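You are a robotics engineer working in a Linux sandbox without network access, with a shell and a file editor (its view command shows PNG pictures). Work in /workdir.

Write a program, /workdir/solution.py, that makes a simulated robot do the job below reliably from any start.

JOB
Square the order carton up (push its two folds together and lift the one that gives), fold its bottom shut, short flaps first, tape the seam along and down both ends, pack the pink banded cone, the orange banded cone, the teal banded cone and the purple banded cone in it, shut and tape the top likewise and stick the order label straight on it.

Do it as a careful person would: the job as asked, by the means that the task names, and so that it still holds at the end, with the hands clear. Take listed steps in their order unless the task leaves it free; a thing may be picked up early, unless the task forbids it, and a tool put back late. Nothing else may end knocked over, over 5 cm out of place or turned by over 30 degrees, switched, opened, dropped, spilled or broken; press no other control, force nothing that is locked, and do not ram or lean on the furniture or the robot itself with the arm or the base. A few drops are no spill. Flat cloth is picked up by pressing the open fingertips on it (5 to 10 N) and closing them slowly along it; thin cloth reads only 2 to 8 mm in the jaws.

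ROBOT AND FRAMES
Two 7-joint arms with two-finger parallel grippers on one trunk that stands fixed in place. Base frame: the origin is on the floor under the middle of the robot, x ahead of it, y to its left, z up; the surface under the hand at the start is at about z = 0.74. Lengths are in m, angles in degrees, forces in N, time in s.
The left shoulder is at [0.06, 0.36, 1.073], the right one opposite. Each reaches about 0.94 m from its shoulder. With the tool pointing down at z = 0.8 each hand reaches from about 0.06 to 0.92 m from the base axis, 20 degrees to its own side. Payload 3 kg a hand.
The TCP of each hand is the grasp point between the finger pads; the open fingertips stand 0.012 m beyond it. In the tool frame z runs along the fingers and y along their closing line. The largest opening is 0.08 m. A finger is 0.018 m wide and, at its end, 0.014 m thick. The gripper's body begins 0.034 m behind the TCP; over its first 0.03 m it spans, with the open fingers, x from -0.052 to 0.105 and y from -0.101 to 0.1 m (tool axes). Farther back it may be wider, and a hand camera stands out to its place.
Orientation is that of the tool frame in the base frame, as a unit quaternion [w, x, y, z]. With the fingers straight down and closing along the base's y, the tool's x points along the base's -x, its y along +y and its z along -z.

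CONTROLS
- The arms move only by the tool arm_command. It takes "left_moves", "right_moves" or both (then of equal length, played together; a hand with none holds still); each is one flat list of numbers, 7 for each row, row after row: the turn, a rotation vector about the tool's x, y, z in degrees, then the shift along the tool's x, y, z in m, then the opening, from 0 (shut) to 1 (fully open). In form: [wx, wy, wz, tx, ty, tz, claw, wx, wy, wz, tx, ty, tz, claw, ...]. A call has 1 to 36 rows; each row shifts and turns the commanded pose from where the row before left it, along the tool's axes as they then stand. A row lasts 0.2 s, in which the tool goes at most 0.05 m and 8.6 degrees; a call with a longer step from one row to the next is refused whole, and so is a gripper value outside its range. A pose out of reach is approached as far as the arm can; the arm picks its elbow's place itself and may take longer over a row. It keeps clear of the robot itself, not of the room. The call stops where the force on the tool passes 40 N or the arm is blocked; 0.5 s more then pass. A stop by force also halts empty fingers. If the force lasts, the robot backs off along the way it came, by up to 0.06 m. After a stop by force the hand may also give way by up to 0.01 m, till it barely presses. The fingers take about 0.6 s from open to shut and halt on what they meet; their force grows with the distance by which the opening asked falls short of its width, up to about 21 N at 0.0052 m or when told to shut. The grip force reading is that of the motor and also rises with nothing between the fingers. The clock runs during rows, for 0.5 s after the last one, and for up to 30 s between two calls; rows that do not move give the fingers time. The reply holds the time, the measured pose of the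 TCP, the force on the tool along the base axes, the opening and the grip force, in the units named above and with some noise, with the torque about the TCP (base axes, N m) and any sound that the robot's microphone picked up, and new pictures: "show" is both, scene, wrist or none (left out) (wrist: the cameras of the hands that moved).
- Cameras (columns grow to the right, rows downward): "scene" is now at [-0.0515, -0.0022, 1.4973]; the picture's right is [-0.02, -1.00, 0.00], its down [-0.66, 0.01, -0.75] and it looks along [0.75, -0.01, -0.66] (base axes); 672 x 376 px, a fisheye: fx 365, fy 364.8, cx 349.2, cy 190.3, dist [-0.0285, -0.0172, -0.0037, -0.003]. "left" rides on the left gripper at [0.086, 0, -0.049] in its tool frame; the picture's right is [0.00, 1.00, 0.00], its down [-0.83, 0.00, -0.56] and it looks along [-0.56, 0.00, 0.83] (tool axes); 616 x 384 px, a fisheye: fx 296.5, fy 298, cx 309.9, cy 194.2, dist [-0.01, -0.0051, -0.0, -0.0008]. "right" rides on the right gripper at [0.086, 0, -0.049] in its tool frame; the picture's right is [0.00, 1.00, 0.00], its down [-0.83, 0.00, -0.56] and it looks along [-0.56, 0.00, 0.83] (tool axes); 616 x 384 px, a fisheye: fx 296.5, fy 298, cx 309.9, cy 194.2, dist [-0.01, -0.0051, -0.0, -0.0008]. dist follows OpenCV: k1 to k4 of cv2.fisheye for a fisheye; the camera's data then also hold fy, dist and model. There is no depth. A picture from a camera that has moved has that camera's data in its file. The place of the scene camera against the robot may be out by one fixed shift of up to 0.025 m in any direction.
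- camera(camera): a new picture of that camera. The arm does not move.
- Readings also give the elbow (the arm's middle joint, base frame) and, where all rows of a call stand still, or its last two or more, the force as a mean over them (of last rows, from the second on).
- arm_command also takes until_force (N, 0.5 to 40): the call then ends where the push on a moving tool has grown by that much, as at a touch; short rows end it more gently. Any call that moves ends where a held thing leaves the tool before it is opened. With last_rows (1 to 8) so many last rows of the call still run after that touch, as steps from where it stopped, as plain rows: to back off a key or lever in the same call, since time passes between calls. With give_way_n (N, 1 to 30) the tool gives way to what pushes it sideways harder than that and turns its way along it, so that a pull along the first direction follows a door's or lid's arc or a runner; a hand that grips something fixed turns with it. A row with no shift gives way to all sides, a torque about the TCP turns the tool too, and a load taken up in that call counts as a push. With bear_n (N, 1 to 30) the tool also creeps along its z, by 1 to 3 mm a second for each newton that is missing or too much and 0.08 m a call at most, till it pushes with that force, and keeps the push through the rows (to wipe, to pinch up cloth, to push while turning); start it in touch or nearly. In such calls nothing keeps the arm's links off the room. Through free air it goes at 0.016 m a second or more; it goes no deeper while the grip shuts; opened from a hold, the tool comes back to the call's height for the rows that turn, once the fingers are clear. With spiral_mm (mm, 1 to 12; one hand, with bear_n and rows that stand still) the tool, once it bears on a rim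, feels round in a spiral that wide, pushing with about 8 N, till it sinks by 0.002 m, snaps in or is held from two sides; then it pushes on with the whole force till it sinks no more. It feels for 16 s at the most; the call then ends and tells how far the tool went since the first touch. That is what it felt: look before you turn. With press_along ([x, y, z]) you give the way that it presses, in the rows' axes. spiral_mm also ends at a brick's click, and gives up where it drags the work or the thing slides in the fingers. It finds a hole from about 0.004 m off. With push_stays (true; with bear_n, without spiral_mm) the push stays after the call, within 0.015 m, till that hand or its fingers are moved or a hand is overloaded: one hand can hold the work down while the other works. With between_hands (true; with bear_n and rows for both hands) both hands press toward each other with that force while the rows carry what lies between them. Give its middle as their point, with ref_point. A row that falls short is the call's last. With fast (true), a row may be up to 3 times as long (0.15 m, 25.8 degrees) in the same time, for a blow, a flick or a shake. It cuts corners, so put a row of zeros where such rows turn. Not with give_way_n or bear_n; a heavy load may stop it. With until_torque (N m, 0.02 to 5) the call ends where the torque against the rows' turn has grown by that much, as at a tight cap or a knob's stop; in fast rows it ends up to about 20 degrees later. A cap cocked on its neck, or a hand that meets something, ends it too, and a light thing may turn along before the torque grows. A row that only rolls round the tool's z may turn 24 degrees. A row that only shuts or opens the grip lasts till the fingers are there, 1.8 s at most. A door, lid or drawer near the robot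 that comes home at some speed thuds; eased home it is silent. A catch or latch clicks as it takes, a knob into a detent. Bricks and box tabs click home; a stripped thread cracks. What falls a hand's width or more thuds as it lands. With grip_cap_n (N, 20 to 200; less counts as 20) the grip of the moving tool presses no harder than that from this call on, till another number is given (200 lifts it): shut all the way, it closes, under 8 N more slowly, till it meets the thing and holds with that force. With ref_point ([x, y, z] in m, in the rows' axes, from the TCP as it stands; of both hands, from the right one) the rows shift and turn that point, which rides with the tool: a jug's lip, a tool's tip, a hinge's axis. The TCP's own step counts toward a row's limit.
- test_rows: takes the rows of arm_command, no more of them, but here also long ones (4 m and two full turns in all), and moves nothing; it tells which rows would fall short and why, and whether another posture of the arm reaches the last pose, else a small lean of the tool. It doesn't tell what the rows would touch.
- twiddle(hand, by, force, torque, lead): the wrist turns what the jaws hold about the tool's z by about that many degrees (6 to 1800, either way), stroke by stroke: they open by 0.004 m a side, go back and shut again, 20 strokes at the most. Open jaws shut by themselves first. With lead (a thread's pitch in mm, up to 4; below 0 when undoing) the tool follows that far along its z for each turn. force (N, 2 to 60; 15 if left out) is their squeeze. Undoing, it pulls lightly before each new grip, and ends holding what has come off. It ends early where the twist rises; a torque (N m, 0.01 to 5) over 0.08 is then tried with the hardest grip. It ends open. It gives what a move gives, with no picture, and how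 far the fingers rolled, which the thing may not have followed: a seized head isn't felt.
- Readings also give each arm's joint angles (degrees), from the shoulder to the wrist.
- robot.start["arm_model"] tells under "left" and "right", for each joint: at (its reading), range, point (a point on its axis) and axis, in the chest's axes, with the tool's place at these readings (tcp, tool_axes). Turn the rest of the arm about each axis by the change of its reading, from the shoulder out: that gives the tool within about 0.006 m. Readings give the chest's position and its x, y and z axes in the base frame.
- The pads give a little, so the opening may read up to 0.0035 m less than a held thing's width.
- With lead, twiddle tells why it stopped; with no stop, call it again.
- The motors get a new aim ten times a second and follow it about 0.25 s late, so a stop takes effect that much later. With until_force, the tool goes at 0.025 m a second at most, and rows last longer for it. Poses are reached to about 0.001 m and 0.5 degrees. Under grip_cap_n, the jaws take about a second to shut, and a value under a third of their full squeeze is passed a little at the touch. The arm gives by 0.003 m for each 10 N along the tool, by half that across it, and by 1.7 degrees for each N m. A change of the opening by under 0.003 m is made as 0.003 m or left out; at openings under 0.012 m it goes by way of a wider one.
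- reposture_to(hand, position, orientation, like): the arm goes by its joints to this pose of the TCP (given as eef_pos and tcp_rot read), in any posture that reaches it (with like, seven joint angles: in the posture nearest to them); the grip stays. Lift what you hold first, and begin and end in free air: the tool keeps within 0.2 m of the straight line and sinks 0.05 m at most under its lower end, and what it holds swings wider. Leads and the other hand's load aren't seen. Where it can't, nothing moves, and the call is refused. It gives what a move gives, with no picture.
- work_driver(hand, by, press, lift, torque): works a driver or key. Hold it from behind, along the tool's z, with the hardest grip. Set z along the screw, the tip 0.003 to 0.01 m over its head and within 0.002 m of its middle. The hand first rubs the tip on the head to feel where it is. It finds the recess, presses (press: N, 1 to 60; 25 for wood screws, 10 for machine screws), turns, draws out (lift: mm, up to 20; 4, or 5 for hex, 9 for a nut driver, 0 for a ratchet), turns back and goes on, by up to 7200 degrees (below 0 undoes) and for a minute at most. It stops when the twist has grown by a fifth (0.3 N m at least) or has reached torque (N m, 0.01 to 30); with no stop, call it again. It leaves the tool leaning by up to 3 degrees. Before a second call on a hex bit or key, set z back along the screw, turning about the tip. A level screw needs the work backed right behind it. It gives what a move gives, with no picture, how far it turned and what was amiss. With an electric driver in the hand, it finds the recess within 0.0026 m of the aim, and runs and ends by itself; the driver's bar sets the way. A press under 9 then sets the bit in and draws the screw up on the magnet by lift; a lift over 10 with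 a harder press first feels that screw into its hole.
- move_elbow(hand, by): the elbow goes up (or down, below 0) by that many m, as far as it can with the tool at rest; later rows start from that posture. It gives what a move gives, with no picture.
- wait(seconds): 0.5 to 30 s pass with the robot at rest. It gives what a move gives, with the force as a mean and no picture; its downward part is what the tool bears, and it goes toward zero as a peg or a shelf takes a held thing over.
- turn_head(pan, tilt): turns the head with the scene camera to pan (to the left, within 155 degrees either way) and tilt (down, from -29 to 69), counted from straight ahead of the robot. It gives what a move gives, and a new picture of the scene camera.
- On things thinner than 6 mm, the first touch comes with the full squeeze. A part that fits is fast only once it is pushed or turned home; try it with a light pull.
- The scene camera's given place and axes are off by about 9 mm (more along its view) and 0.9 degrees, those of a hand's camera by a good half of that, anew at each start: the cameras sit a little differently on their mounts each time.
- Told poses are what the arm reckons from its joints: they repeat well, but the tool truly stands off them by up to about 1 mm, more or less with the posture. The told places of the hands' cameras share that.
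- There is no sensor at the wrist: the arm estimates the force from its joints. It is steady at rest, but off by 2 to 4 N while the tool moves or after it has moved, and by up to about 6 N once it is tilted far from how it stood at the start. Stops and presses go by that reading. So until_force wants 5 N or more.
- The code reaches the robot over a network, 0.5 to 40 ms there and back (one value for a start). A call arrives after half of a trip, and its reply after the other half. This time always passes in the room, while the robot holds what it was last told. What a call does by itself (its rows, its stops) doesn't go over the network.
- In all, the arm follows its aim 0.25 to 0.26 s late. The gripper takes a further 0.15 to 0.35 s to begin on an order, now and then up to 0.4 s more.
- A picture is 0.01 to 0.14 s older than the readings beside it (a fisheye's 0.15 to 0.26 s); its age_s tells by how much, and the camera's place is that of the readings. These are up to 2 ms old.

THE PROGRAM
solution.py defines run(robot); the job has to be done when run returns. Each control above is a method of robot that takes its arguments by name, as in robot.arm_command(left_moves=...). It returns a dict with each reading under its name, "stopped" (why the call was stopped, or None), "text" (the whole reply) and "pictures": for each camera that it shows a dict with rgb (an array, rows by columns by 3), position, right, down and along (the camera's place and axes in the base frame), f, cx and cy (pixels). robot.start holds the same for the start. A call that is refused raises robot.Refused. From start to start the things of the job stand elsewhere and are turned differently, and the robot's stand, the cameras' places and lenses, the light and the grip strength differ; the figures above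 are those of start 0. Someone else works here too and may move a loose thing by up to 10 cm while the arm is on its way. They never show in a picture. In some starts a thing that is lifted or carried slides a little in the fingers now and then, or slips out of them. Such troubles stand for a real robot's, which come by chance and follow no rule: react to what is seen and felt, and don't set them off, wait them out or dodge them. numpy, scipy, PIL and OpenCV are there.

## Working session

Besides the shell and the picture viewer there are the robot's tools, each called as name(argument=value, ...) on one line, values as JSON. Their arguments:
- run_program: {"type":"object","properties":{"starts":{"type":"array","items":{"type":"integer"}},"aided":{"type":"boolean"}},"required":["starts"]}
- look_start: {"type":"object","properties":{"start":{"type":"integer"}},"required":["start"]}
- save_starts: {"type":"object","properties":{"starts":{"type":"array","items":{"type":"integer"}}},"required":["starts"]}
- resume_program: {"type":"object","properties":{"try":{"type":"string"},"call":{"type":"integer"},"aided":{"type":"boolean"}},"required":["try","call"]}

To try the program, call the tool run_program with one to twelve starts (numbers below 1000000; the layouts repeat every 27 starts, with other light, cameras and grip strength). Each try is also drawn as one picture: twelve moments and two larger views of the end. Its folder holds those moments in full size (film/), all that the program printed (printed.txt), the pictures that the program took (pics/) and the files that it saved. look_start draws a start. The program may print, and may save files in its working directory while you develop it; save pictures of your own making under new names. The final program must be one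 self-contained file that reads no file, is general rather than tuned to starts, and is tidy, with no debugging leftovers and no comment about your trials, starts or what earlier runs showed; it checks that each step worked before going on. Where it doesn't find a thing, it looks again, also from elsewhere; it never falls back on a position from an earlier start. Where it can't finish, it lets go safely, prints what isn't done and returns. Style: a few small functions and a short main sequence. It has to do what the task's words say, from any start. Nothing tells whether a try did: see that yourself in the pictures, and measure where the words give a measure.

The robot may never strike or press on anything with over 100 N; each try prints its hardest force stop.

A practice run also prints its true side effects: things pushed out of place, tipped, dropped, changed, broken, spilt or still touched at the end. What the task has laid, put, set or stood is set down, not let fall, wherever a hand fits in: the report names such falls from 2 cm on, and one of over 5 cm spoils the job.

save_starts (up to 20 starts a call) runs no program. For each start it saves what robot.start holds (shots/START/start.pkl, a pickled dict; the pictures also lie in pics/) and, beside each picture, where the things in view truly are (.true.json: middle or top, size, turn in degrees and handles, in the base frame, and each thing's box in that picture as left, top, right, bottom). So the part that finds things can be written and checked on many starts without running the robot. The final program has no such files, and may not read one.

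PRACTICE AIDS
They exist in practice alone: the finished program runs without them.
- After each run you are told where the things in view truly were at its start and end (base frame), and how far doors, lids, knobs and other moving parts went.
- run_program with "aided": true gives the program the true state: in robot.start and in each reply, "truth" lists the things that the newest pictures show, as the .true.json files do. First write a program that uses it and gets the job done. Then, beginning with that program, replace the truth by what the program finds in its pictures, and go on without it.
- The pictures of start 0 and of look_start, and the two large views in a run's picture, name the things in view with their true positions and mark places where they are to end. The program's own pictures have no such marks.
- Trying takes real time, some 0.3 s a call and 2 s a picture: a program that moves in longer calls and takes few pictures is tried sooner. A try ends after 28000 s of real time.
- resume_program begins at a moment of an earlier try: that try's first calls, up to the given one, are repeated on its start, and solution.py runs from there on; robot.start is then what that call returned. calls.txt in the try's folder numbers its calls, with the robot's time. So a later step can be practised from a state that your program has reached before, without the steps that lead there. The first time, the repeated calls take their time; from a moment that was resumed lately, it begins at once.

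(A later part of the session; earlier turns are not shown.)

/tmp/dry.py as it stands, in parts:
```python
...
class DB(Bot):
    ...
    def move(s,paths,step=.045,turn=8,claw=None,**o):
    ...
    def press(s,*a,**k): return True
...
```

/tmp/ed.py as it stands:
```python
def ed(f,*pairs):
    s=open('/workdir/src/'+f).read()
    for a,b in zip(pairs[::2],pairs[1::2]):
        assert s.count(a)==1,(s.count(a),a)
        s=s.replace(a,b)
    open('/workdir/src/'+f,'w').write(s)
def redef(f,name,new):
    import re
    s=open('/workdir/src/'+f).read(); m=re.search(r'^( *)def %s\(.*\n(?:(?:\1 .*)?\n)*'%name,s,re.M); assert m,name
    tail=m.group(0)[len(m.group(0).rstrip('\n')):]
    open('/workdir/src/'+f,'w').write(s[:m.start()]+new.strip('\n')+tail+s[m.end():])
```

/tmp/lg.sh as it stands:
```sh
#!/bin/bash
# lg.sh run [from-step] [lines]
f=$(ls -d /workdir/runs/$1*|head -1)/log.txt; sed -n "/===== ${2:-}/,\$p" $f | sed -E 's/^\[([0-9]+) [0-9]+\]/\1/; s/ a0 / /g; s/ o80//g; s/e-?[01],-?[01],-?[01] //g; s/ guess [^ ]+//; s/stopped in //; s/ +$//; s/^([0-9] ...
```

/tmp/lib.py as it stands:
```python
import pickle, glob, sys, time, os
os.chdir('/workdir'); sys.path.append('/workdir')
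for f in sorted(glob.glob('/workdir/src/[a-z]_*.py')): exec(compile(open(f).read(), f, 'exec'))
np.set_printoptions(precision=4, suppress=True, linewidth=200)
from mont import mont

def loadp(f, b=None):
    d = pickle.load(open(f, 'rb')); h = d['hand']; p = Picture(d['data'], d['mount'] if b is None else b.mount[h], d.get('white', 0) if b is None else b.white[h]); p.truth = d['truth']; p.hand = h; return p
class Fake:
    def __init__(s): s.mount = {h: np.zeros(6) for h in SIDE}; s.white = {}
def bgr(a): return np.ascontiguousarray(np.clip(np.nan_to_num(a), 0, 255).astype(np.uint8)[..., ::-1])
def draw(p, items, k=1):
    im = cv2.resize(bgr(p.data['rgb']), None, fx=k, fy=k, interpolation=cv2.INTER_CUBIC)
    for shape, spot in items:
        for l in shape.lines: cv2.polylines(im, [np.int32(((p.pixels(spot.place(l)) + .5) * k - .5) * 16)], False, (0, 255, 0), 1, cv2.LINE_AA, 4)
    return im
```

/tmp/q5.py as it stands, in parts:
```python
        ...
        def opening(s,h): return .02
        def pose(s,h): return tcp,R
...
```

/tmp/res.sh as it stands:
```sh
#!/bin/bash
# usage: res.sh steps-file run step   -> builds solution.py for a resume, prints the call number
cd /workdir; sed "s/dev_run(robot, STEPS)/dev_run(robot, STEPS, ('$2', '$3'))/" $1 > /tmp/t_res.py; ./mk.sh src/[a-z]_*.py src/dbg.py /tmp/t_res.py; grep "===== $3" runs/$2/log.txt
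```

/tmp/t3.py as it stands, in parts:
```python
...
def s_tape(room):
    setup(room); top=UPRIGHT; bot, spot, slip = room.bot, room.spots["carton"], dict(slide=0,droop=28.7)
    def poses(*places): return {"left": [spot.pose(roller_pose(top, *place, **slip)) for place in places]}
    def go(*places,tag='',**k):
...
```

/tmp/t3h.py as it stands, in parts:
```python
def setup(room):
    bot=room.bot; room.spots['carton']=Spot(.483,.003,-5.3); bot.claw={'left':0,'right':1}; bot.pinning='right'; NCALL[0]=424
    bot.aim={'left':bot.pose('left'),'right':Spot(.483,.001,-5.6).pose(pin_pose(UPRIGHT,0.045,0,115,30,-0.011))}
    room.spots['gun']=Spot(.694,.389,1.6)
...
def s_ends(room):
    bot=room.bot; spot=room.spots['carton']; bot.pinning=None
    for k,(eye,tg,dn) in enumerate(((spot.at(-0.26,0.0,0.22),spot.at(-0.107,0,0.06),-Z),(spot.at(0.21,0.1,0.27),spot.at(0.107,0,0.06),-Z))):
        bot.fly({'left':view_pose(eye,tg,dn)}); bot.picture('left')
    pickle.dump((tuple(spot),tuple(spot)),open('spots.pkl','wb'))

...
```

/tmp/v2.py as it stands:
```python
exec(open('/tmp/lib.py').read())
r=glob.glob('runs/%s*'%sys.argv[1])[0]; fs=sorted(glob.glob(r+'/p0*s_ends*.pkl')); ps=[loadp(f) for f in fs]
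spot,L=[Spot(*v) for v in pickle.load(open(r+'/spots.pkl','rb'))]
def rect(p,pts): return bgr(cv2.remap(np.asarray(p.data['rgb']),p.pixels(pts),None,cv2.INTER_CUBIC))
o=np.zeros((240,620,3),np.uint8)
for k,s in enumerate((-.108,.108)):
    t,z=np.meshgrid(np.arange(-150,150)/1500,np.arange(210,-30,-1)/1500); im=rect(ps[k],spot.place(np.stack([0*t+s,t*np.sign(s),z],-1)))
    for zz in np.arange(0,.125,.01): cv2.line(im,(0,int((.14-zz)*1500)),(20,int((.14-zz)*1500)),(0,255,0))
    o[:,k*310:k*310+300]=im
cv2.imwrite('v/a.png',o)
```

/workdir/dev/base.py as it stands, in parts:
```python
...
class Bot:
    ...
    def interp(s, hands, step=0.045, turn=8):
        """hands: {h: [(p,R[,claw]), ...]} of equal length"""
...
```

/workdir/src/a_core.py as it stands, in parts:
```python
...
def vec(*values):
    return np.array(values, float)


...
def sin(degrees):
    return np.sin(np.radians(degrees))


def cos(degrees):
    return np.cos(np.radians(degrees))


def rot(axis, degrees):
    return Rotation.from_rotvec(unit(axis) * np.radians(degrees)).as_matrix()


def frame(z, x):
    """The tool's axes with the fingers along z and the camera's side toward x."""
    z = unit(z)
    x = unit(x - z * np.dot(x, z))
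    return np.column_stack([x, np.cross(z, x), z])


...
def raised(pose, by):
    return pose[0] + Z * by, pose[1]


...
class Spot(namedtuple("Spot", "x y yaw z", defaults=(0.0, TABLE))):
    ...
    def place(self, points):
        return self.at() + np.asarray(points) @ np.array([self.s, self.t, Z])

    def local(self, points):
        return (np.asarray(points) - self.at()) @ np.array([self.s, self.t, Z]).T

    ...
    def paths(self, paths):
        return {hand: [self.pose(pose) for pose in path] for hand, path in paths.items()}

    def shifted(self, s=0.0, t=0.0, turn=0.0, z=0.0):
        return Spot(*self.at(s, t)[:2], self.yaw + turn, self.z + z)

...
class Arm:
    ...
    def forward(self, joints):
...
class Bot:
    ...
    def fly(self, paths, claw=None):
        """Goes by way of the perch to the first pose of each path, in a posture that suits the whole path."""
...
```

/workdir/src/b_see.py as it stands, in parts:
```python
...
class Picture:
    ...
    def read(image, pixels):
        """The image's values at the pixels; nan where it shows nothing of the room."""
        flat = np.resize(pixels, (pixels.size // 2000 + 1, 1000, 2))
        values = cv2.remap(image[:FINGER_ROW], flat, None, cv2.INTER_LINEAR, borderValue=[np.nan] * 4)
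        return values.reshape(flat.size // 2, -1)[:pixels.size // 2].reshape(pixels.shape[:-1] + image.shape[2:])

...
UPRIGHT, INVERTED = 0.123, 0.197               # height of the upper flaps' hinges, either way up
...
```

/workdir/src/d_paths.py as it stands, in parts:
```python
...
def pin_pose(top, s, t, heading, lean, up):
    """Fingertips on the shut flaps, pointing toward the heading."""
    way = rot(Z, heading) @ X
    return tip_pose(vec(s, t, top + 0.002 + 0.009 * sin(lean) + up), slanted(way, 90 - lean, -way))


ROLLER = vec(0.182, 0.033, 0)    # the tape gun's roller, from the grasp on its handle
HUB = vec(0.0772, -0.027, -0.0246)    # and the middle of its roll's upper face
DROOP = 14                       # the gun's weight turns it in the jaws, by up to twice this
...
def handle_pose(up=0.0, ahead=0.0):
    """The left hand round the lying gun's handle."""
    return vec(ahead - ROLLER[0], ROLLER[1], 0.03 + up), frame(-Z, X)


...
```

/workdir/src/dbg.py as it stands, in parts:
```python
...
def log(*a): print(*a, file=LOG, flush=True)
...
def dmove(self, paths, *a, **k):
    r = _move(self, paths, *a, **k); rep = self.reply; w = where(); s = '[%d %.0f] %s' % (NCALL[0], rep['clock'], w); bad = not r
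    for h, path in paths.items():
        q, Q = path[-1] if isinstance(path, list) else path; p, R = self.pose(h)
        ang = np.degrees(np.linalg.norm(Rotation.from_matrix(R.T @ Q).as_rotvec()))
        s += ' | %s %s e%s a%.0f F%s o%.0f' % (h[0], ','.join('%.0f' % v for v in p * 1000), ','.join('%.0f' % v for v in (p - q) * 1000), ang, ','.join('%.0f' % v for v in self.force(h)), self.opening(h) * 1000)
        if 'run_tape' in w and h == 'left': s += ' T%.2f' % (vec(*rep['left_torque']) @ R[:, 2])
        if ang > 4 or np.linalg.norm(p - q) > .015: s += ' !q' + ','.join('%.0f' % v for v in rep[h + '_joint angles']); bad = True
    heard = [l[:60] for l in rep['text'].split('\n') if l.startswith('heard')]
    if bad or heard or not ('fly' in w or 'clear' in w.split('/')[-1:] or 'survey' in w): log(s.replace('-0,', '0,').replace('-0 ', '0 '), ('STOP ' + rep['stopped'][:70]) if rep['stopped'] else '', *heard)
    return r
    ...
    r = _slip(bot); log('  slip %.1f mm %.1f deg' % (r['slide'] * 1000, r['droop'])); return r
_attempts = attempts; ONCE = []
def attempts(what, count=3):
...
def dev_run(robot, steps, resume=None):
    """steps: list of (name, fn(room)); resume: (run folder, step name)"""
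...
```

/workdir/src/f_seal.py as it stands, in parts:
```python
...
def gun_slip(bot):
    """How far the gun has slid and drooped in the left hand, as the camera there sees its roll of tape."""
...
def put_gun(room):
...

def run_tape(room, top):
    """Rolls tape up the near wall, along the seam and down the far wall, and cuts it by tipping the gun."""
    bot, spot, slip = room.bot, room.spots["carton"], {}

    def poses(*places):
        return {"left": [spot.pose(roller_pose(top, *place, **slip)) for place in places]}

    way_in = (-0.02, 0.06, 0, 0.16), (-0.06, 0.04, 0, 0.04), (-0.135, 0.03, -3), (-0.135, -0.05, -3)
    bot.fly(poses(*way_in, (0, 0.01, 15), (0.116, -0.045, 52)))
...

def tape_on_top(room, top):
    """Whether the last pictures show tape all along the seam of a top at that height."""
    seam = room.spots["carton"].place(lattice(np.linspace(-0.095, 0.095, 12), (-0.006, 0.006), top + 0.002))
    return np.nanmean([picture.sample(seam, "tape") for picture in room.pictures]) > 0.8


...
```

View /workdir/v/a.png

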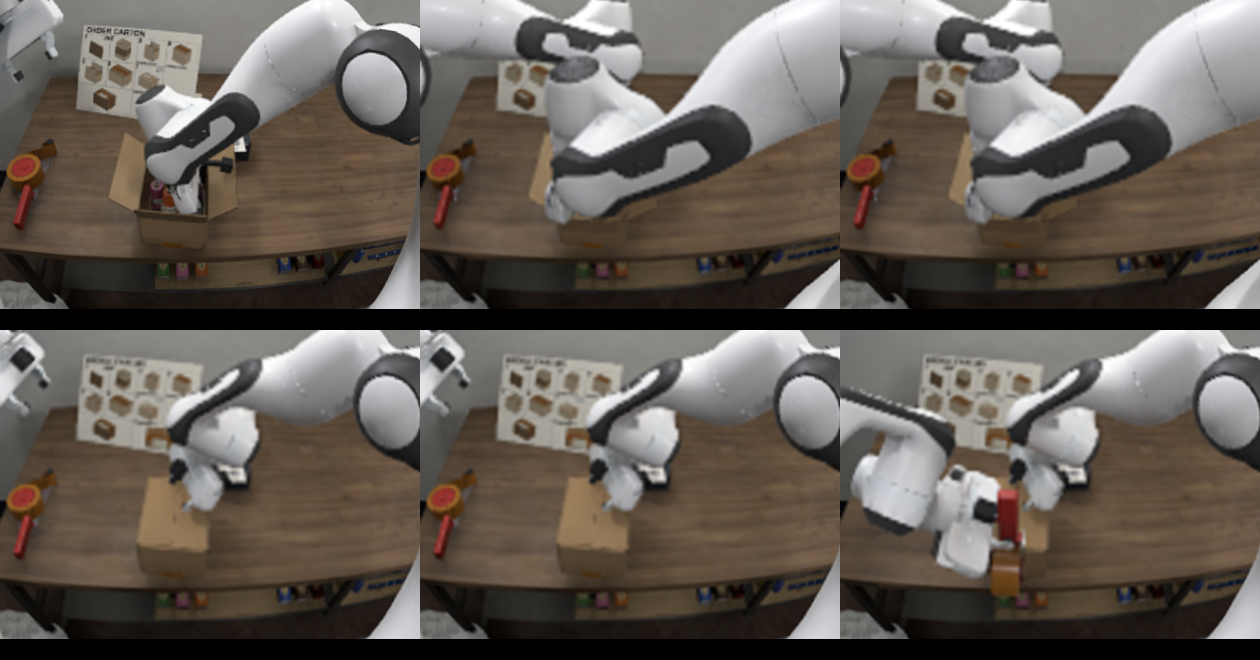

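```bash
cd /workdir; cat > /tmp/e2.py <<'E'
import sys; sys.path.insert(0,'/tmp')
from ed import *
redef('d_paths.py','roller_pose','''
def roller_pose(top, s, z, lean, t=0.0, slide=0.0, droop=DROOP, pry=0.0):
    """The left hand with the gun's roller at s along the seam and z over it, the handle leaning forward.

    The gun has slid along the jaws, drooped between them and pried them apart by the last three."""
    axes = rot(Y, lean) @ frame(-Y, -Z)
    return vec(s, t, top + z) - axes @ (ROLLER + X * slide), axes @ rot(Z, pry) @ rot(Y, droop)
''')
redef('f_seal.py','run_tape','''
class Taping:
    """The tape gun in the left hand, at the carton's upper seam."""

    def __init__(self, room, top):
        self.bot, self.spot, self.top = room.bot, room.spots["carton"], top
        self.grasp, self.shut = gun_slip(self.bot), self.bot.opening("left")

    def roll(self, *places, step=0.005, turn=8):
        poses = [self.spot.pose(roller_pose(self.top, *place, **self.grasp)) for place in places]
        self.bot.move({"left": poses}, step=step, turn=turn)

    def roller(self, way):
        """Where the roller is along the seam; pushing it that way pries the jaws apart, which tells by how much."""
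        self.grasp["pry"] = pry = way * max(0, self.bot.opening("left") - self.shut) / 0.00035
        point, axes = self.bot.pose("left")
        return self.spot.local(point + axes @ rot(Y, -self.grasp["droop"]) @ rot(Z, -pry) @ (ROLLER + X * self.grasp["slide"]))[0]

    def lay(self, s, z, lean, way):
        """Bears on an end wall, harder and harder, till tape is heard to go on; gives the roller's place."""
        for _ in range(12):
            self.roll((s + way * 0.008, z, lean))
            s = self.roller(way)
            if "rip" in self.bot.heard or abs(self.grasp["pry"]) > 14:
                break
        self.bot.heard = ""
        return s


def run_tape(room, top):
    """Rolls tape up the near wall, along the seam and down the far wall, and cuts it by tipping the gun."""
    bot, spot = room.bot, room.spots["carton"]
    way_in = (-0.02, 0.06, 0, 0.16), (-0.06, 0.04, 0, 0.04), (-0.135, 0.03, -3), (-0.135, -0.05, -3)
    bot.fly(spot.paths({"left": [roller_pose(top, *place) for place in (*way_in, (0, 0.01, 15), (0.116, -0.05, 54))]}))
    gun, s, bot.heard = Taping(room, top), -0.128, ""
    gun.roll(*way_in, step=0.045)
    for z in (-0.05, -0.03, -0.01):
        s = gun.lay(s, z, -3, 1)
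    gun.spot = spot.shifted(s + 0.12)
    gun.roll((-0.113, 0, -3), (-0.111, 0.007, -3), (-0.106, 0.011, -3), (-0.098, 0.012, -3))
    gun.roller(1)
    bot.press({"left": -Z}, 7, 2700, 0.014)
    gun.roller(1)
    gun.spot = gun.spot.shifted(z=bot.aim["left"][0][2] - spot.pose(roller_pose(top, 0, 0.0095, -3, **gun.grasp))[0][2])
    gun.roll((-0.075, 0.0095, 5))
    side_pin = [spot.pose(pin_pose(top, 0, -0.058, 90, 38, up)) for up in (0.02, -0.011, 0.06)]
    bot.move({"right": [raised(bot.aim["right"], 0.025), side_pin[0]]})
    bot.move({"right": side_pin[1]}, step=0.01)
    gun.roller(1)
    gun.roll((0, 0.0095, 15), (0.09, 0.0095, 35), (0.103, 0.0095, 42), step=0.008)
    s, bot.heard = 0.122, ""
    gun.roll(*[(0.105 + 0.01 * sin(a), 0.0095 * cos(a), 42 + a / 7.5) for a in (30, 60, 90)])
    for z in (-0.01, -0.03, -0.05):
        s = gun.lay(s, z, 54, -1)
    gun.roll((s - 0.004, -0.05, 36), turn=3)
    gun.roll((0.14, -0.055, 40))
    gun.roll((0.14, 0.05, 25), (0.02, 0.08, 0, 0.16), step=0.02)
    bot.move({"right": side_pin[2]})
    bot.pinning = None
''')
ed('dbg.py',"if 'run_tape' in w and h == 'left': s += ' T%.2f' % (vec(*rep['left_torque']) @ R[:, 2])","if ('run_tape' in w or 'roll' in w) and h == 'left': s += ' T%.2f' % (vec(*rep['left_torque']) @ R[:, 2])",
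"_attempts = attempts;","""_roller = Taping.roller
def droller(self, way):
    s = _roller(self, way); log('  roller %.1f pry %.1f' % (s * 1000, self.grasp['pry'])); return s
Taping.roller = droller
_attempts = attempts;""")
E
python3 /tmp/e2.py
cat /tmp/t3h.py - > /tmp/t3.py <<'E'
def s_tape(room):
    setup(room); run_tape(room,UPRIGHT); put_gun(room); s_ends(room)
STEPS=[('top',s_tape)]
def run(robot): dev_run(robot, STEPS)
E
sed -i 's/NCALL\[0\]=424/NCALL[0]=419/' /tmp/t3.py; /tmp/res.sh /tmp/t3.py 058_start0 top
```

```text
===== top after call 363
```

resume_program(try="058_start0", call=419)

```text
start 0: the program ran to its end; ended at 828 s after 57 calls; force stops 0; side effects: none; picture: runs/062_start0/film.png
truly, at the start (base frame, m): pink banded cone middle [0.464, -0.086, 0.787], turned -110.0 degrees; order carton inside top [0.523, 0.246, 0.818], turned -102.0 degrees; orange banded cone middle [0.514, -0.206, 0.787], turned 45.0 degrees; teal banded cone middle [0.559, -0.075, 0.787], turned 72.0 degrees; purple banded cone middle [0.384, -0.12, 0.787], turned 94.0 degrees; order label middle [0.684, -0.153, 0.815], turned -90.0 degrees; label feeder middle [0.71, -0.153, 0.777], turned -90.0 degrees; order carton left bottom flap middle [0.49, 0.284, 0.748], turned to 0.0 degrees (shut 90.0, open 0.0); order carton left wall middle [0.583, 0.264, 0.748], turned to 2.0 degrees (shut 90.0, open 0.0); red tape gun middle [0.549, 0.434, 0.769], turned 1.0 degrees; order carton front bottom flap middle [0.48, 0.255, 0.742], turned to 0.0 degrees (shut 90.0, open 0.0); order carton left top flap middle [0.676, 0.244, 0.748], turned to 0.0 degrees (shut 90.0, open 0.0); order carton front top flap middle [0.673, 0.214, 0.742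], turned to 0.0 degrees (shut 90.0, open 0.0); order carton back wall middle [0.545, 0.088, 0.751], turned to 178.0 degrees (shut 90.0, open 0.0); order carton back bottom flap middle [0.449, 0.109, 0.751], turned to 0.0 degrees (shut 90.0, open 0.0); order carton right bottom flap middle [0.446, 0.079, 0.744], turned to -0.0 degrees (shut 90.0, open 0.0)
truly, at the end (base frame, m): order carton middle [0.559, 0.073, 0.802], turned -5.0 degrees; order label middle [0.684, -0.153, 0.815], turned -90.0 degrees; order carton right top flap middle [0.619, -0.008, 0.859], turned to 90.0 degrees (shut 90.0, open 0.0); order carton front top flap middle [0.556, 0.035, 0.863], turned to 90.3 degrees (shut 90.0, open 0.0); order carton right wall middle [0.657, -0.012, 0.802], turned to 91.5 degrees (shut 90.0, open 0.0); order carton back top flap middle [0.545, -0.042, 0.863], turned to 90.3 degrees (shut 90.0, open 0.0); order carton left top flap middle [0.482, 0.002, 0.859], turned to 90.0 degrees (shut 90.0, open 0.0); order carton back wall middle [0.542, -0.08, 0.802], turned to 88.5 degrees (shut 90.0, open 0.0); label feeder middle [0.71, -0.153, 0.777], turned -90.0 degrees; order carton left wall middle [0.444, 0.006, 0.802], turned to 91.5 degrees (shut 90.0, open 0.0); leaflet middle [0.956, 0.132, 0.873], turned -105.0 degrees; red tape gun middle [0.552, 0.435, 0.769], turned 1.0 degrees
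truly, parts that move: order carton left bottom flap turns from 90 (shut) to 0 (open) degrees: 0 at the start, 0 to 89.7 on the way, 89.7 at the end; order carton left wall turns from 90 (shut) to 0 (open) degrees: 2 at the start, 2 to 92.3 on the way, 91.5 at the end; order carton front bottom flap turns from 90 (shut) to 0 (open) degrees: 0 at the start, 0 to 90.1 on the way, 90 at the end; order carton left top flap turns from 90 (shut) to 0 (open) degrees: 0 at the start, -23.2 to 90.9 on the way, 90 at the end; order carton front top flap turns from 90 (shut) to 0 (open) degrees: 0 at the start, -48.9 to 90.4 on the way, 90.3 at the end; order carton back wall turns from 90 (shut) to 0 (open) degrees: 178 at the start, 87.7 to 178 on the way, 88.5 at the end; order carton back bottom flap turns from 90 (shut) to 0 (open) degrees: 0 at the start, 0 to 0 on the way, 0 at the end; order carton right bottom flap turns from 90 (shut) to 0 (open) degrees: -0 at the start, -0 to 89.8 on the way, 89.7 at the end
```

```bash
cd /workdir; /tmp/lg.sh 062 top 70;  python3 /tmp/v2.py 062
```

```text
===== top after call 363
  slip -0.4 mm 28.8 deg
425 run_tape/roll | l 306,20,992 F-2,3,-2 o22 T0.19
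426 lay/roll | l 321,18,993 F-4,3,-2 o22 T0.31
  roller -120.2 pry 0.0
427 lay/roll | l 328,18,992 a1 F-8,3,-3 o22 T-0.23
  roller -117.6 pry 0.0
428 lay/roll | l 330,17,992 a1 F-9,4,-1 o22 T-0.22  heard: rip
  roller -115.1 pry 0.0
429 lay/roll | l 333,16,1012 a1 F-8,2,-2 o22 T-0.37
  roller -115.5 pry 0.9
430 lay/roll | l 333,16,1012 a1 F-7,2,-2 o23 T-0.43  heard: rip
  roller -114.9 pry 1.4
431 lay/roll | l 333,17,1032 a2 F-7,4,-4 o23 T-0.36  heard: rip
  roller -115.4 pry 2.3
432 run_tape/roll | l 346,15,1055 a2 F-10,1,2 o24 T-0.45  heard: rip
  roller -115.9 pry 6.0
433 run_tape/press | l 346,15,1055 e-1,0,3 a2 F-10,2,8 o24 T-0.48
  roller -116.0 pry 6.0
434 run_tape/roll | l 395,10,1056 a2 F-10,2,1 o29 T-0.70
435 run_tape | r 477,-62,899 F3,5,-3
436 run_tape | r 478,-62,878 e1,0,9 a2 F-8,2,21 o78
  roller -54.8 pry 0.0
438 run_tape/roll | l 687,-16,1030 F-4,3,3 o24 T-0.06
439 run_tape/roll | l 729,-19,998 e0,1,2 a1 F-4,2,4 o24 T-0.46
440 lay/roll | l 728,-19,988 a1 F-4,2,4 o25 T-0.55
  roller 132.0 pry -8.9
441 lay/roll | l 733,-19,985 e-5,1,-1 a3 F-4,3,-1 o24 T0.04
  roller 117.9 pry -5.1
442 lay/roll | l 719,-18,986 e-5,2,-1 a2 F-2,1,3 o25 T-0.47
  roller 117.9 pry -8.3
443 lay/roll | l 719,-18,984 e-5,1,-2 a3 F-3,2,0 o24 T0.03
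  roller 108.3 pry -6.6
444 lay/roll | l 709,-16,985 e-5,2,-2 a2 F-2,1,3 o25 T-0.42
  roller 102.7 pry -7.4
445 lay/roll | l 704,-17,984 e-4,1,-2 a3 F-2,2,0 o25 T-0.08
  roller 98.0 pry -7.4
446 lay/roll | l 700,-16,984 e-5,1,-3 a3 F-2,2,1 o25 T-0.26
  roller 92.2 pry -7.4
447 lay/roll | l 694,-16,983 e-5,1,-3 a3 F-2,1,0 o25 T-0.25
  roller 86.2 pry -7.4
448 lay/roll | l 688,-15,983 e-4,2,-3 a3 F-2,2,3 o25 T-0.38
  roller 80.4 pry -7.4
449 lay/roll | l 683,-15,983 e-4,1,-4 a3 F-3,2,2 o25 T-0.46
  roller 74.4 pry -7.4
450 lay/roll | l 676,-14,982 e-5,1,-4 a3 F-2,3,3 o25 T-0.37
  roller 67.8 pry -7.4
451 lay/roll | l 670,-13,982 e-4,2,-4 a2 F-1,2,4 o25 T-0.46
  roller 61.3 pry -7.4
452 lay/roll | l 665,-12,962 e-3,2,-4 a2 F-3,1,6 o27 T-0.71
  roller 74.9 pry -14.9
453 lay/roll | l 680,-14,941 e-2,1,-5 a3 F-5,2,1 o27 T-0.21
  roller 72.1 pry -14.9
454 run_tape/roll | l 631,-11,973 e-4,1,-6 a2 F-4,3,3 o30 T-0.57
455 run_tape/roll | l 715,-17,967 e-3,2,-2 a3 F-5,3,0 o30 T-0.19
456 run_tape/roll | l 477,163,1108 e-13,0,-17 a4 F-2,1,-4 o22 T0.32 !q-16,-13,19,136,65,83,-112
457 run_tape | r 477,-62,940 F2,2,-2
458 fly/clear | l 483,270,1163 e-17,0,-17 a4 F-3,3,-2 o22 !q-22,-13,9,129,56,97,-112 | r 500,-270,1180 F1,4,-2
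  slip 9.4 mm 26.5 deg
463 put_gun | l 502,416,880 F-2,0,-2 o22
464 put_gun | l 501,417,770 F-2,0,-1 o22
465 put_gun | l 501,416,771 F-1,-2,0 o64
466 put_gun | l 501,416,871 F-2,-1,0 o64
474 s_ends/fly | l 680,76,926 e-11,2,14 F-3,1,-2 o64 !q8,79,5,24,49,121,59
```

View /workdir/v/a.png

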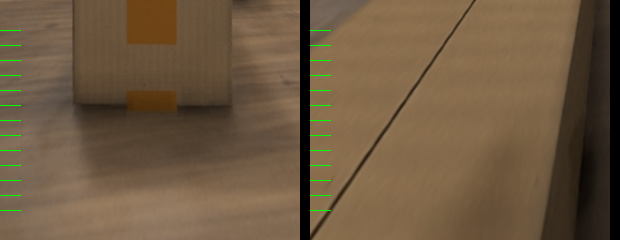

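```bash
cd /workdir; cat > /tmp/e2.py <<'E'
import sys,re; sys.path.insert(0,'/tmp')
from ed import *
s=open('/workdir/src/f_seal.py').read()
a=s.index('class Taping'); b=s.index('def tape_on_top')
s=s[:a]+'''class Taping:
    """The tape gun in the left hand, at the carton's upper seam."""

    def __init__(self, room, top):
        self.bot, self.spot, self.top = room.bot, room.spots["carton"], top
        self.grasp, self.shut, self.pry = gun_slip(self.bot), self.bot.opening("left"), 0

    def roll(self, *places, step=0.005, turn=8):
        poses = [self.spot.pose(roller_pose(self.top, *place, **self.grasp, pry=self.pry)) for place in places]
        self.bot.move({"left": poses}, step=step, turn=turn)

    def along_wall(self, way, depths, lean):
        """Twists the roller onto an end wall, harder and harder till tape is heard to go on at each depth."""
        self.pry = 3.5 * way
        for depth in depths:
            self.roll((-0.119 * way, -depth, lean))
            while "rip" not in self.bot.heard and abs(self.pry) < 14:
                self.pry += 1.5 * way
                self.roll((-0.119 * way, -depth, lean))
            self.bot.heard = ""

    def onto_top(self):
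        """Takes the roller over the near corner and finds the height at which it bears on the flaps."""
        self.roll((-0.119, 0.008, -3), (-0.116, 0.019, -3))
        self.pry = (self.bot.opening("left") - self.shut) / 0.00035
        self.roll((-0.099, 0.019, -3))
        self.bot.press({"left": -Z}, 7, 2700, 0.016)
        sunk = self.bot.aim["left"][0][2] - self.spot.z - roller_pose(self.top, 0, 0.01, -3, **self.grasp)[0][2]
        self.spot, self.pry = self.spot.shifted(z=sunk), (self.bot.opening("left") - self.shut) / 0.00035


def run_tape(room, top):
    """Rolls tape up the near wall, along the seam and down the far wall, and cuts it by tipping the gun."""
    bot, spot = room.bot, room.spots["carton"]
    way_in = (-0.02, 0.06, 0, 0.16), (-0.06, 0.04, 0, 0.04), (-0.135, 0.03, -3), (-0.135, -0.05, -3)
    bot.fly(spot.paths({"left": [roller_pose(top, *place) for place in (*way_in, (0, 0.01, 15), (0.119, -0.05, 54))]}))
    gun, bot.heard = Taping(room, top), ""
    gun.roll(*way_in, step=0.045)
    gun.along_wall(1, (0.05, 0.03, 0.01), -3)
    gun.onto_top()
    gun.roll((-0.075, 0.01, 5))
    side_pin = [spot.pose(pin_pose(top, 0, -0.058, 90, 38, up)) for up in (0.02, -0.011, 0.06)]
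    bot.move({"right": [raised(bot.aim["right"], 0.025), side_pin[0]]})
    bot.move({"right": side_pin[1]}, step=0.01)
    for s in np.arange(-0.06,0.1,0.01): gun.roll((s,0.01,np.interp(s,(-.075,0,.09),(5,15,35))))
    gun.roll((0.103, 0.01, 42), step=0.008)
    bot.heard = ""
    for a in (30, 60, 90): gun.roll((0.107 + 0.01 * sin(a), 0.01 * cos(a), 42 + a / 7.5))
    gun.along_wall(-1, (0.01, 0.03, 0.05), 54)
    gun.roll((0.119, -0.05, 38), turn=3)
    gun.roll((0.145, -0.05, 40))
    gun.roll((0.145, 0.05, 25), (0.02, 0.08, 0, 0.16), step=0.02)
    bot.move({"right": side_pin[2]})
    bot.pinning = None


'''+s[b:]
open('/workdir/src/f_seal.py','w').write(s)
ed('d_paths.py','ROLLER = vec(0.182, 0.033, 0) ','ROLLER = vec(0.184, 0.034, 0) ','vec(ahead - ROLLER[0], ROLLER[1], 0.03 + up)','vec(ahead - 0.182, 0.033, 0.03 + up)')
s=open('/workdir/src/dbg.py').read(); a=s.index('_roller = Taping'); b=s.index('_attempts = attempts')
s=s[:a]+s[b:]; s=s.replace("s += ' T%.2f' % (vec(*rep['left_torque']) @ R[:, 2])","s += ' T%.2f O%.1f' % (vec(*rep['left_torque']) @ R[:, 2], self.opening(h) * 1000)")
open('/workdir/src/dbg.py','w').write(s)
E
python3 /tmp/e2.py; /tmp/res.sh /tmp/t3.py 058_start0 top
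```

```text
===== top after call 363
```

resume_program(try="058_start0", call=419)

```text
start 0: the program ran to its end; ended at 836 s after 72 calls; force stops 1, the hardest at 50 N; side effects: none; picture: runs/063_start0/film.png
truly, at the start (base frame, m): pink banded cone middle [0.464, -0.086, 0.787], turned -110.0 degrees; order carton inside top [0.523, 0.246, 0.818], turned -102.0 degrees; orange banded cone middle [0.514, -0.206, 0.787], turned 45.0 degrees; teal banded cone middle [0.559, -0.075, 0.787], turned 72.0 degrees; purple banded cone middle [0.384, -0.12, 0.787], turned 94.0 degrees; order label middle [0.684, -0.153, 0.815], turned -90.0 degrees; label feeder middle [0.71, -0.153, 0.777], turned -90.0 degrees; order carton left bottom flap middle [0.49, 0.284, 0.748], turned to 0.0 degrees (shut 90.0, open 0.0); order carton left wall middle [0.583, 0.264, 0.748], turned to 2.0 degrees (shut 90.0, open 0.0); red tape gun middle [0.549, 0.434, 0.769], turned 1.0 degrees; order carton front bottom flap middle [0.48, 0.255, 0.742], turned to 0.0 degrees (shut 90.0, open 0.0); order carton left top flap middle [0.676, 0.244, 0.748], turned to 0.0 degrees (shut 90.0, open 0.0); order carton front top flap middle [0.673, 0.214, 0.742], turned to 0.0 degrees (shut 90.0, open 0.0); order carton back wall middle [0.545, 0.088, 0.751], turned to 178.0 degrees (shut 90.0, open 0.0); order carton back bottom flap middle [0.449, 0.109, 0.751], turned to 0.0 degrees (shut 90.0, open 0.0); order carton right bottom flap middle [0.446, 0.079, 0.744], turned to -0.0 degrees (shut 90.0, open 0.0)
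truly, at the end (base frame, m): order carton middle [0.484, 0.081, 0.802], turned -3.0 degrees; order label middle [0.684, -0.153, 0.815], turned -90.0 degrees; order carton right top flap middle [0.546, 0.002, 0.859], turned to 90.0 degrees (shut 90.0, open 0.0); order carton right wall middle [0.584, -0.001, 0.802], turned to 91.5 degrees (shut 90.0, open 0.0); order carton front top flap middle [0.482, 0.043, 0.863], turned to 90.3 degrees (shut 90.0, open 0.0); order carton back top flap middle [0.473, -0.034, 0.863], turned to 90.3 degrees (shut 90.0, open 0.0); label feeder middle [0.71, -0.153, 0.777], turned -90.0 degrees; order carton back wall middle [0.471, -0.072, 0.802], turned to 88.5 degrees (shut 90.0, open 0.0); order carton left top flap middle [0.409, 0.008, 0.859], turned to 90.0 degrees (shut 90.0, open 0.0); leaflet middle [0.956, 0.132, 0.873], turned -105.0 degrees; order carton left wall middle [0.371, 0.011, 0.802], turned to 91.5 degrees (shut 90.0, open 0.0); red tape gun middle [0.551, 0.435, 0.769], turned 2.0 degrees
truly, parts that move: order carton left bottom flap turns from 90 (shut) to 0 (open) degrees: 0 at the start, 0 to 0 on the way, 0 at the end; order carton left wall turns from 90 (shut) to 0 (open) degrees: 2 at the start, 2 to 91.6 on the way, 91.5 at the end; order carton front bottom flap turns from 90 (shut) to 0 (open) degrees: 0 at the start, 0 to 90 on the way, 90 at the end; order carton left top flap turns from 90 (shut) to 0 (open) degrees: 0 at the start, 0 to 91.1 on the way, 90 at the end; order carton front top flap turns from 90 (shut) to 0 (open) degrees: 0 at the start, 0 to 90.4 on the way, 90.3 at the end; order carton back wall turns from 90 (shut) to 0 (open) degrees: 178 at the start, 88.4 to 178 on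 the way, 88.5 at the end; order carton back bottom flap turns from 90 (shut) to 0 (open) degrees: 0 at the start, 0 to 0 on the way, 0 at the end; order carton right bottom flap turns from 90 (shut) to 0 (open) degrees: -0 at the start, -0 to -0 on the way, -0 at the end
```

```bash
cd /workdir; /tmp/lg.sh 063 top 70 | sed 's/run_tape.//; s/ o2. / /';  python3 /tmp/v2.py 063
```

```text
===== top after call 363
  slip -0.2 mm 28.8 deg
425 roll | l 305,20,995 F-3,3,0 T0.24 O22.1
426 along_wall/roll | l 320,18,994 a1 F-8,4,-1 T-0.39 O22.4  heard: rip
427 along_wall/roll | l 320,18,1015 a1 F-7,2,-2 T-0.28 O22.4
428 along_wall/roll | l 320,18,1014 a1 F-7,3,-2 T-0.33 O22.9  heard: rip
429 along_wall/roll | l 320,18,1034 a1 F-7,3,-2 T-0.24 O22.9  heard: rip
430 onto_top/roll | l 324,18,1064 F-3,2,-3 T0.26 O22.1  heard: rip
431 onto_top/roll | l 342,17,1064 F-4,2,-3 T0.34 O22.1
432 onto_top/press | l 341,16,1062 F-4,2,-1 o22
433 onto_top/press | l 341,16,1059 F-4,3,0 o22
434 onto_top/press | l 342,16,1058 F-4,3,1 o22
435 onto_top/press | l 341,17,1058 e0,0,2 a1 F-4,4,6 o22
436 roll | l 390,12,1062 e0,1,2 F-3,1,4 T0.36 O22.1  heard: rip
437 | r 477,-62,900 F0,3,-2
438 | r 478,-62,880 e1,0,11 F-6,2,27
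439 roll | l 412,10,1063 e0,0,2 F-5,4,6 T0.25 O22.1  heard: rip
440 roll | l 426,8,1063 e0,0,2 F-6,3,8 T0.10 O22.1
441 roll | l 440,7,1064 e0,0,2 F-5,3,8 T0.16 O22.1  heard: rip
442 roll | l 455,7,1063 e0,1,2 F-5,2,6 T0.23 O22.1
443 roll | l 469,5,1063 e0,0,2 F-4,1,8 T0.37 O22.1  heard: rip
444 roll | l 483,3,1063 e0,0,2 a1 F-5,2,6 T0.21 O22.1  heard: rip
445 roll | l 497,2,1063 e0,0,2 F-5,2,8 T0.13 O22.1
446 roll | l 515,0,1062 e0,0,2 a1 F-5,3,4 T0.00 O22.1  heard: rip
447 roll | l 532,-1,1061 e0,1,2 a1 F-6,3,6 T0.06 O22.1
448 roll | l 549,-3,1060 e0,0,2 F-6,1,4 T0.01 O22.1  heard: rip
449 roll | l 566,-4,1058 e0,1,2 a1 F-6,2,6 T-0.03 O22.1
450 roll | l 583,-5,1056 e0,1,2 F-6,1,4 T0.03 O22.1  heard: rip
451 roll | l 600,-7,1054 e0,1,2 a1 F-5,2,4 T0.01 O22.1  heard: rip
452 roll | l 617,-9,1051 a1 F-4,2,3 T-0.06 O22.1
453 roll | l 634,-10,1048 a1 F-5,2,4 T0.07 O22.1  heard: rip
454 roll | l 650,-12,1046 F-5,2,2 T-0.05 O22.1
455 roll | l 683,-14,1035 a1 F-4,3,2 T0.14 O22.1  heard: rip
456 roll | l 703,-17,1027 e1,0,2 F-4,2,5 T-0.12 O22.1
457 roll | l 718,-17,1014 e2,1,0 F-2,1,3 T0.25 O22.1
458 roll | l 730,-17,1004 e2,2,4 F3,2,8 T0.06 O22.1
459 along_wall/roll | l 735,-17,998 e5,3,8 a1 F13,0,12 T0.45 O22.1
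460 along_wall/roll | l 735,-17,997 e5,3,8 a1 F13,0,13 T0.73 O22.1
461 along_wall/roll | l 734,-17,997 e5,3,8 a1 F14,0,11 T0.62 O22.6
462 along_wall/roll | l 735,-17,997 e5,3,7 a1 F14,0,11 T0.54 O23.1
463 along_wall/roll | l 733,-17,996 e3,3,6 a1 F14,0,11 T0.59 O23.7
464 along_wall/roll | l 732,-16,994 e2,4,4 a1 F10,0,8 T0.62 O24.2
465 along_wall/roll | l 732,-16,994 e2,4,4 a3 F12,0,9 T0.72 O24.2
466 along_wall/roll | l 731,-16,994 e2,4,4 a3 F12,0,8 T0.72 O24.7
467 along_wall/roll | l 732,-14,981 e2,6,11 a2 F18,-2,18 T0.12 O22.9
468 along_wall/roll | l 733,-12,974 e3,8,24 a2 F-2,3,-2 T0.43 O22.9 !q6,81,28,25,49,100,-36 STOP row 4 (left hand): the force on the tool passed its limit a
469 roll | l 688,-16,981 a1 F-2,2,-4 T0.61 O23.9  heard: rip
470 roll | l 719,-20,978 F-3,3,-4 T0.44 O23.9
471 roll | l 484,163,1131 e0,-1,3 a1 F-3,2,-4 T0.39 O23.9  heard: snap
472 | r 476,-62,950 e-1,0,10 a1 F1,2,-2
  slip -10.1 mm 32.5 deg
478 put_gun | l 521,417,880 F-2,0,-3 o23
479 put_gun | l 522,417,772 F-2,-1,4 o22
480 put_gun | l 522,417,771 F-2,-1,1 o64
481 put_gun | l 521,418,871 F-2,0,1 o64
489 s_ends/fly | l 680,76,925 e-10,2,13 F-4,1,-2 o64 !q8,79,6,24,49,120,59
```

View /workdir/v/a.png

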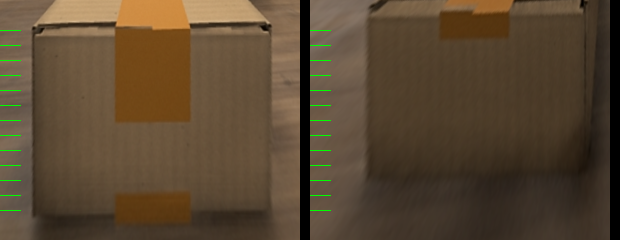

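```bash
cd /workdir; cat > /tmp/e2.py <<'E'
import sys,re; sys.path.insert(0,'/tmp')
from ed import *
ed('f_seal.py','''    for s in np.arange(-0.06,0.1,0.01): gun.roll((s,0.01,np.interp(s,(-.075,0,.09),(5,15,35))))
    gun.roll((0.103, 0.01, 42), step=0.008)
    bot.heard = ""
    for a in (30, 60, 90): gun.roll((0.107 + 0.01 * sin(a), 0.01 * cos(a), 42 + a / 7.5))
    gun.along_wall(-1, (0.01, 0.03, 0.05), 54)
    gun.roll((0.119, -0.05, 38), turn=3)
''','''    gun.roll((0, 0.01, 12), (0.104, 0.009, 25), step=0.008)
    gun.roll((0.118, 0.014, 35), (0.129, 0.008, 45), (0.129, -0.012, 54))
    gun.along_wall(-1, (0.012, 0.031, 0.05), 54)
    gun.roll((0.121, -0.05, 38), turn=3)
''','''        self.pry = 3.5 * way
        for depth in depths:
            self.roll((-0.119 * way, -depth, lean))
''','''        self.pry = 3.5 * way
        for depth in depths:
            self.bot.heard = ""
            self.roll((-0.12 * way, -depth, lean))
''','''                self.roll((-0.119 * way, -depth, lean))
            self.bot.heard = ""
''','''                self.roll((-0.12 * way, -depth, lean))
''','gun, bot.heard = Taping(room, top), ""','gun = Taping(room, top)')
E
python3 /tmp/e2.py; /tmp/res.sh /tmp/t3.py 058_start0 top
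```

```text
===== top after call 363
```

resume_program(try="058_start0", call=419)

```text
start 0: the program ran to its end; ended at 819 s after 48 calls; force stops 0; side effects: none; picture: runs/064_start0/film.png
truly, at the start (base frame, m): pink banded cone middle [0.464, -0.086, 0.787], turned -110.0 degrees; order carton inside top [0.523, 0.246, 0.818], turned -102.0 degrees; orange banded cone middle [0.514, -0.206, 0.787], turned 45.0 degrees; teal banded cone middle [0.559, -0.075, 0.787], turned 72.0 degrees; purple banded cone middle [0.384, -0.12, 0.787], turned 94.0 degrees; order label middle [0.684, -0.153, 0.815], turned -90.0 degrees; label feeder middle [0.71, -0.153, 0.777], turned -90.0 degrees; order carton left bottom flap middle [0.49, 0.284, 0.748], turned to 0.0 degrees (shut 90.0, open 0.0); order carton left wall middle [0.583, 0.264, 0.748], turned to 2.0 degrees (shut 90.0, open 0.0); red tape gun middle [0.549, 0.434, 0.769], turned 1.0 degrees; order carton front bottom flap middle [0.48, 0.255, 0.742], turned to 0.0 degrees (shut 90.0, open 0.0); order carton left top flap middle [0.676, 0.244, 0.748], turned to 0.0 degrees (shut 90.0, open 0.0); order carton front top flap middle [0.673, 0.214, 0.742], turned to 0.0 degrees (shut 90.0, open 0.0); order carton back wall middle [0.545, 0.088, 0.751], turned to 178.0 degrees (shut 90.0, open 0.0); order carton back bottom flap middle [0.449, 0.109, 0.751], turned to 0.0 degrees (shut 90.0, open 0.0); order carton right bottom flap middle [0.446, 0.079, 0.744], turned to -0.0 degrees (shut 90.0, open 0.0)
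truly, at the end (base frame, m): order carton middle [0.495, 0.08, 0.802], turned -5.0 degrees; order label middle [0.684, -0.153, 0.815], turned -90.0 degrees; order carton right top flap middle [0.554, -0.002, 0.859], turned to 90.2 degrees (shut 90.0, open 0.0); order carton right wall middle [0.592, -0.007, 0.802], turned to 91.6 degrees (shut 90.0, open 0.0); order carton front top flap middle [0.492, 0.042, 0.863], turned to 90.2 degrees (shut 90.0, open 0.0); order carton back top flap middle [0.48, -0.035, 0.863], turned to 90.3 degrees (shut 90.0, open 0.0); label feeder middle [0.71, -0.153, 0.777], turned -90.0 degrees; order carton left top flap middle [0.417, 0.009, 0.859], turned to 90.0 degrees (shut 90.0, open 0.0); order carton back wall middle [0.477, -0.073, 0.802], turned to 88.4 degrees (shut 90.0, open 0.0); leaflet middle [0.956, 0.132, 0.873], turned -105.0 degrees; order carton left wall middle [0.379, 0.013, 0.802], turned to 91.6 degrees (shut 90.0, open 0.0); red tape gun middle [0.553, 0.436, 0.769], turned 2.0 degrees
truly, parts that move: order carton left bottom flap turns from 90 (shut) to 0 (open) degrees: 0 at the start, 0 to 0 on the way, 0 at the end; order carton left wall turns from 90 (shut) to 0 (open) degrees: 2 at the start, 2 to 91.6 on the way, 91.6 at the end; order carton front bottom flap turns from 90 (shut) to 0 (open) degrees: 0 at the start, 0 to 90 on the way, 90 at the end; order carton left top flap turns from 90 (shut) to 0 (open) degrees: 0 at the start, 0 to 90.9 on the way, 90 at the end; order carton front top flap turns from 90 (shut) to 0 (open) degrees: 0 at the start, 0 to 90.4 on the way, 90.2 at the end; order carton back wall turns from 90 (shut) to 0 (open) degrees: 178 at the start, 88.4 to 178 on the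 way, 88.4 at the end; order carton back bottom flap turns from 90 (shut) to 0 (open) degrees: 0 at the start, 0 to 0 on the way, 0 at the end; order carton right bottom flap turns from 90 (shut) to 0 (open) degrees: -0 at the start, -0 to -0 on the way, -0 at the end
```

```bash
cd /workdir; /tmp/lg.sh 064 top 70 | sed 's/run_tape.//; s/ o2. / /' | tail -n +15;  python3 /tmp/v2.py 064
```

```text
437 | r 477,-62,880 e0,0,11 F-7,1,26
438 roll | l 633,-10,1057 e0,1,2 F-5,3,3 T0.04 O22.1  heard: rip, rip, rip, rip, rip
439 roll | l 740,-20,989 F-4,3,-4 T0.45 O22.1
440 along_wall/roll | l 733,-20,989 e3,0,0 a1 F-1,1,-4 T0.73 O22.9
441 along_wall/roll | l 733,-20,990 e2,0,0 a1 F0,2,-3 T0.87 O23.4  heard: rip
442 along_wall/roll | l 733,-20,971 e2,0,0 a1 F0,2,-4 T0.77 O23.4
443 along_wall/roll | l 733,-20,970 e2,0,0 a1 F2,2,-5 T0.91 O24.2  heard: rip
444 along_wall/roll | l 732,-20,952 a1 F-1,4,-2 T0.58 O24.4  heard: rip
445 roll | l 691,-16,981 a1 F0,2,-5 T0.82 O24.7  heard: snap
446 roll | l 719,-19,978 F-4,4,-3 T0.43 O24.2
447 roll | l 484,163,1130 F-3,2,-1 T0.48 O22.1
448 | r 477,-63,939 F0,2,-3
  slip 3.4 mm 28.8 deg
454 put_gun | l 507,417,879 F-2,0,-4 o22
455 put_gun | l 508,417,771 F-2,-1,1 o22
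456 put_gun | l 508,417,772 F-3,-1,1 o64
457 put_gun | l 507,417,871 F-2,0,-2 o64
465 s_ends/fly | l 680,76,926 e-10,1,14 F-3,1,-3 o64 !q8,80,6,24,49,121,59
```

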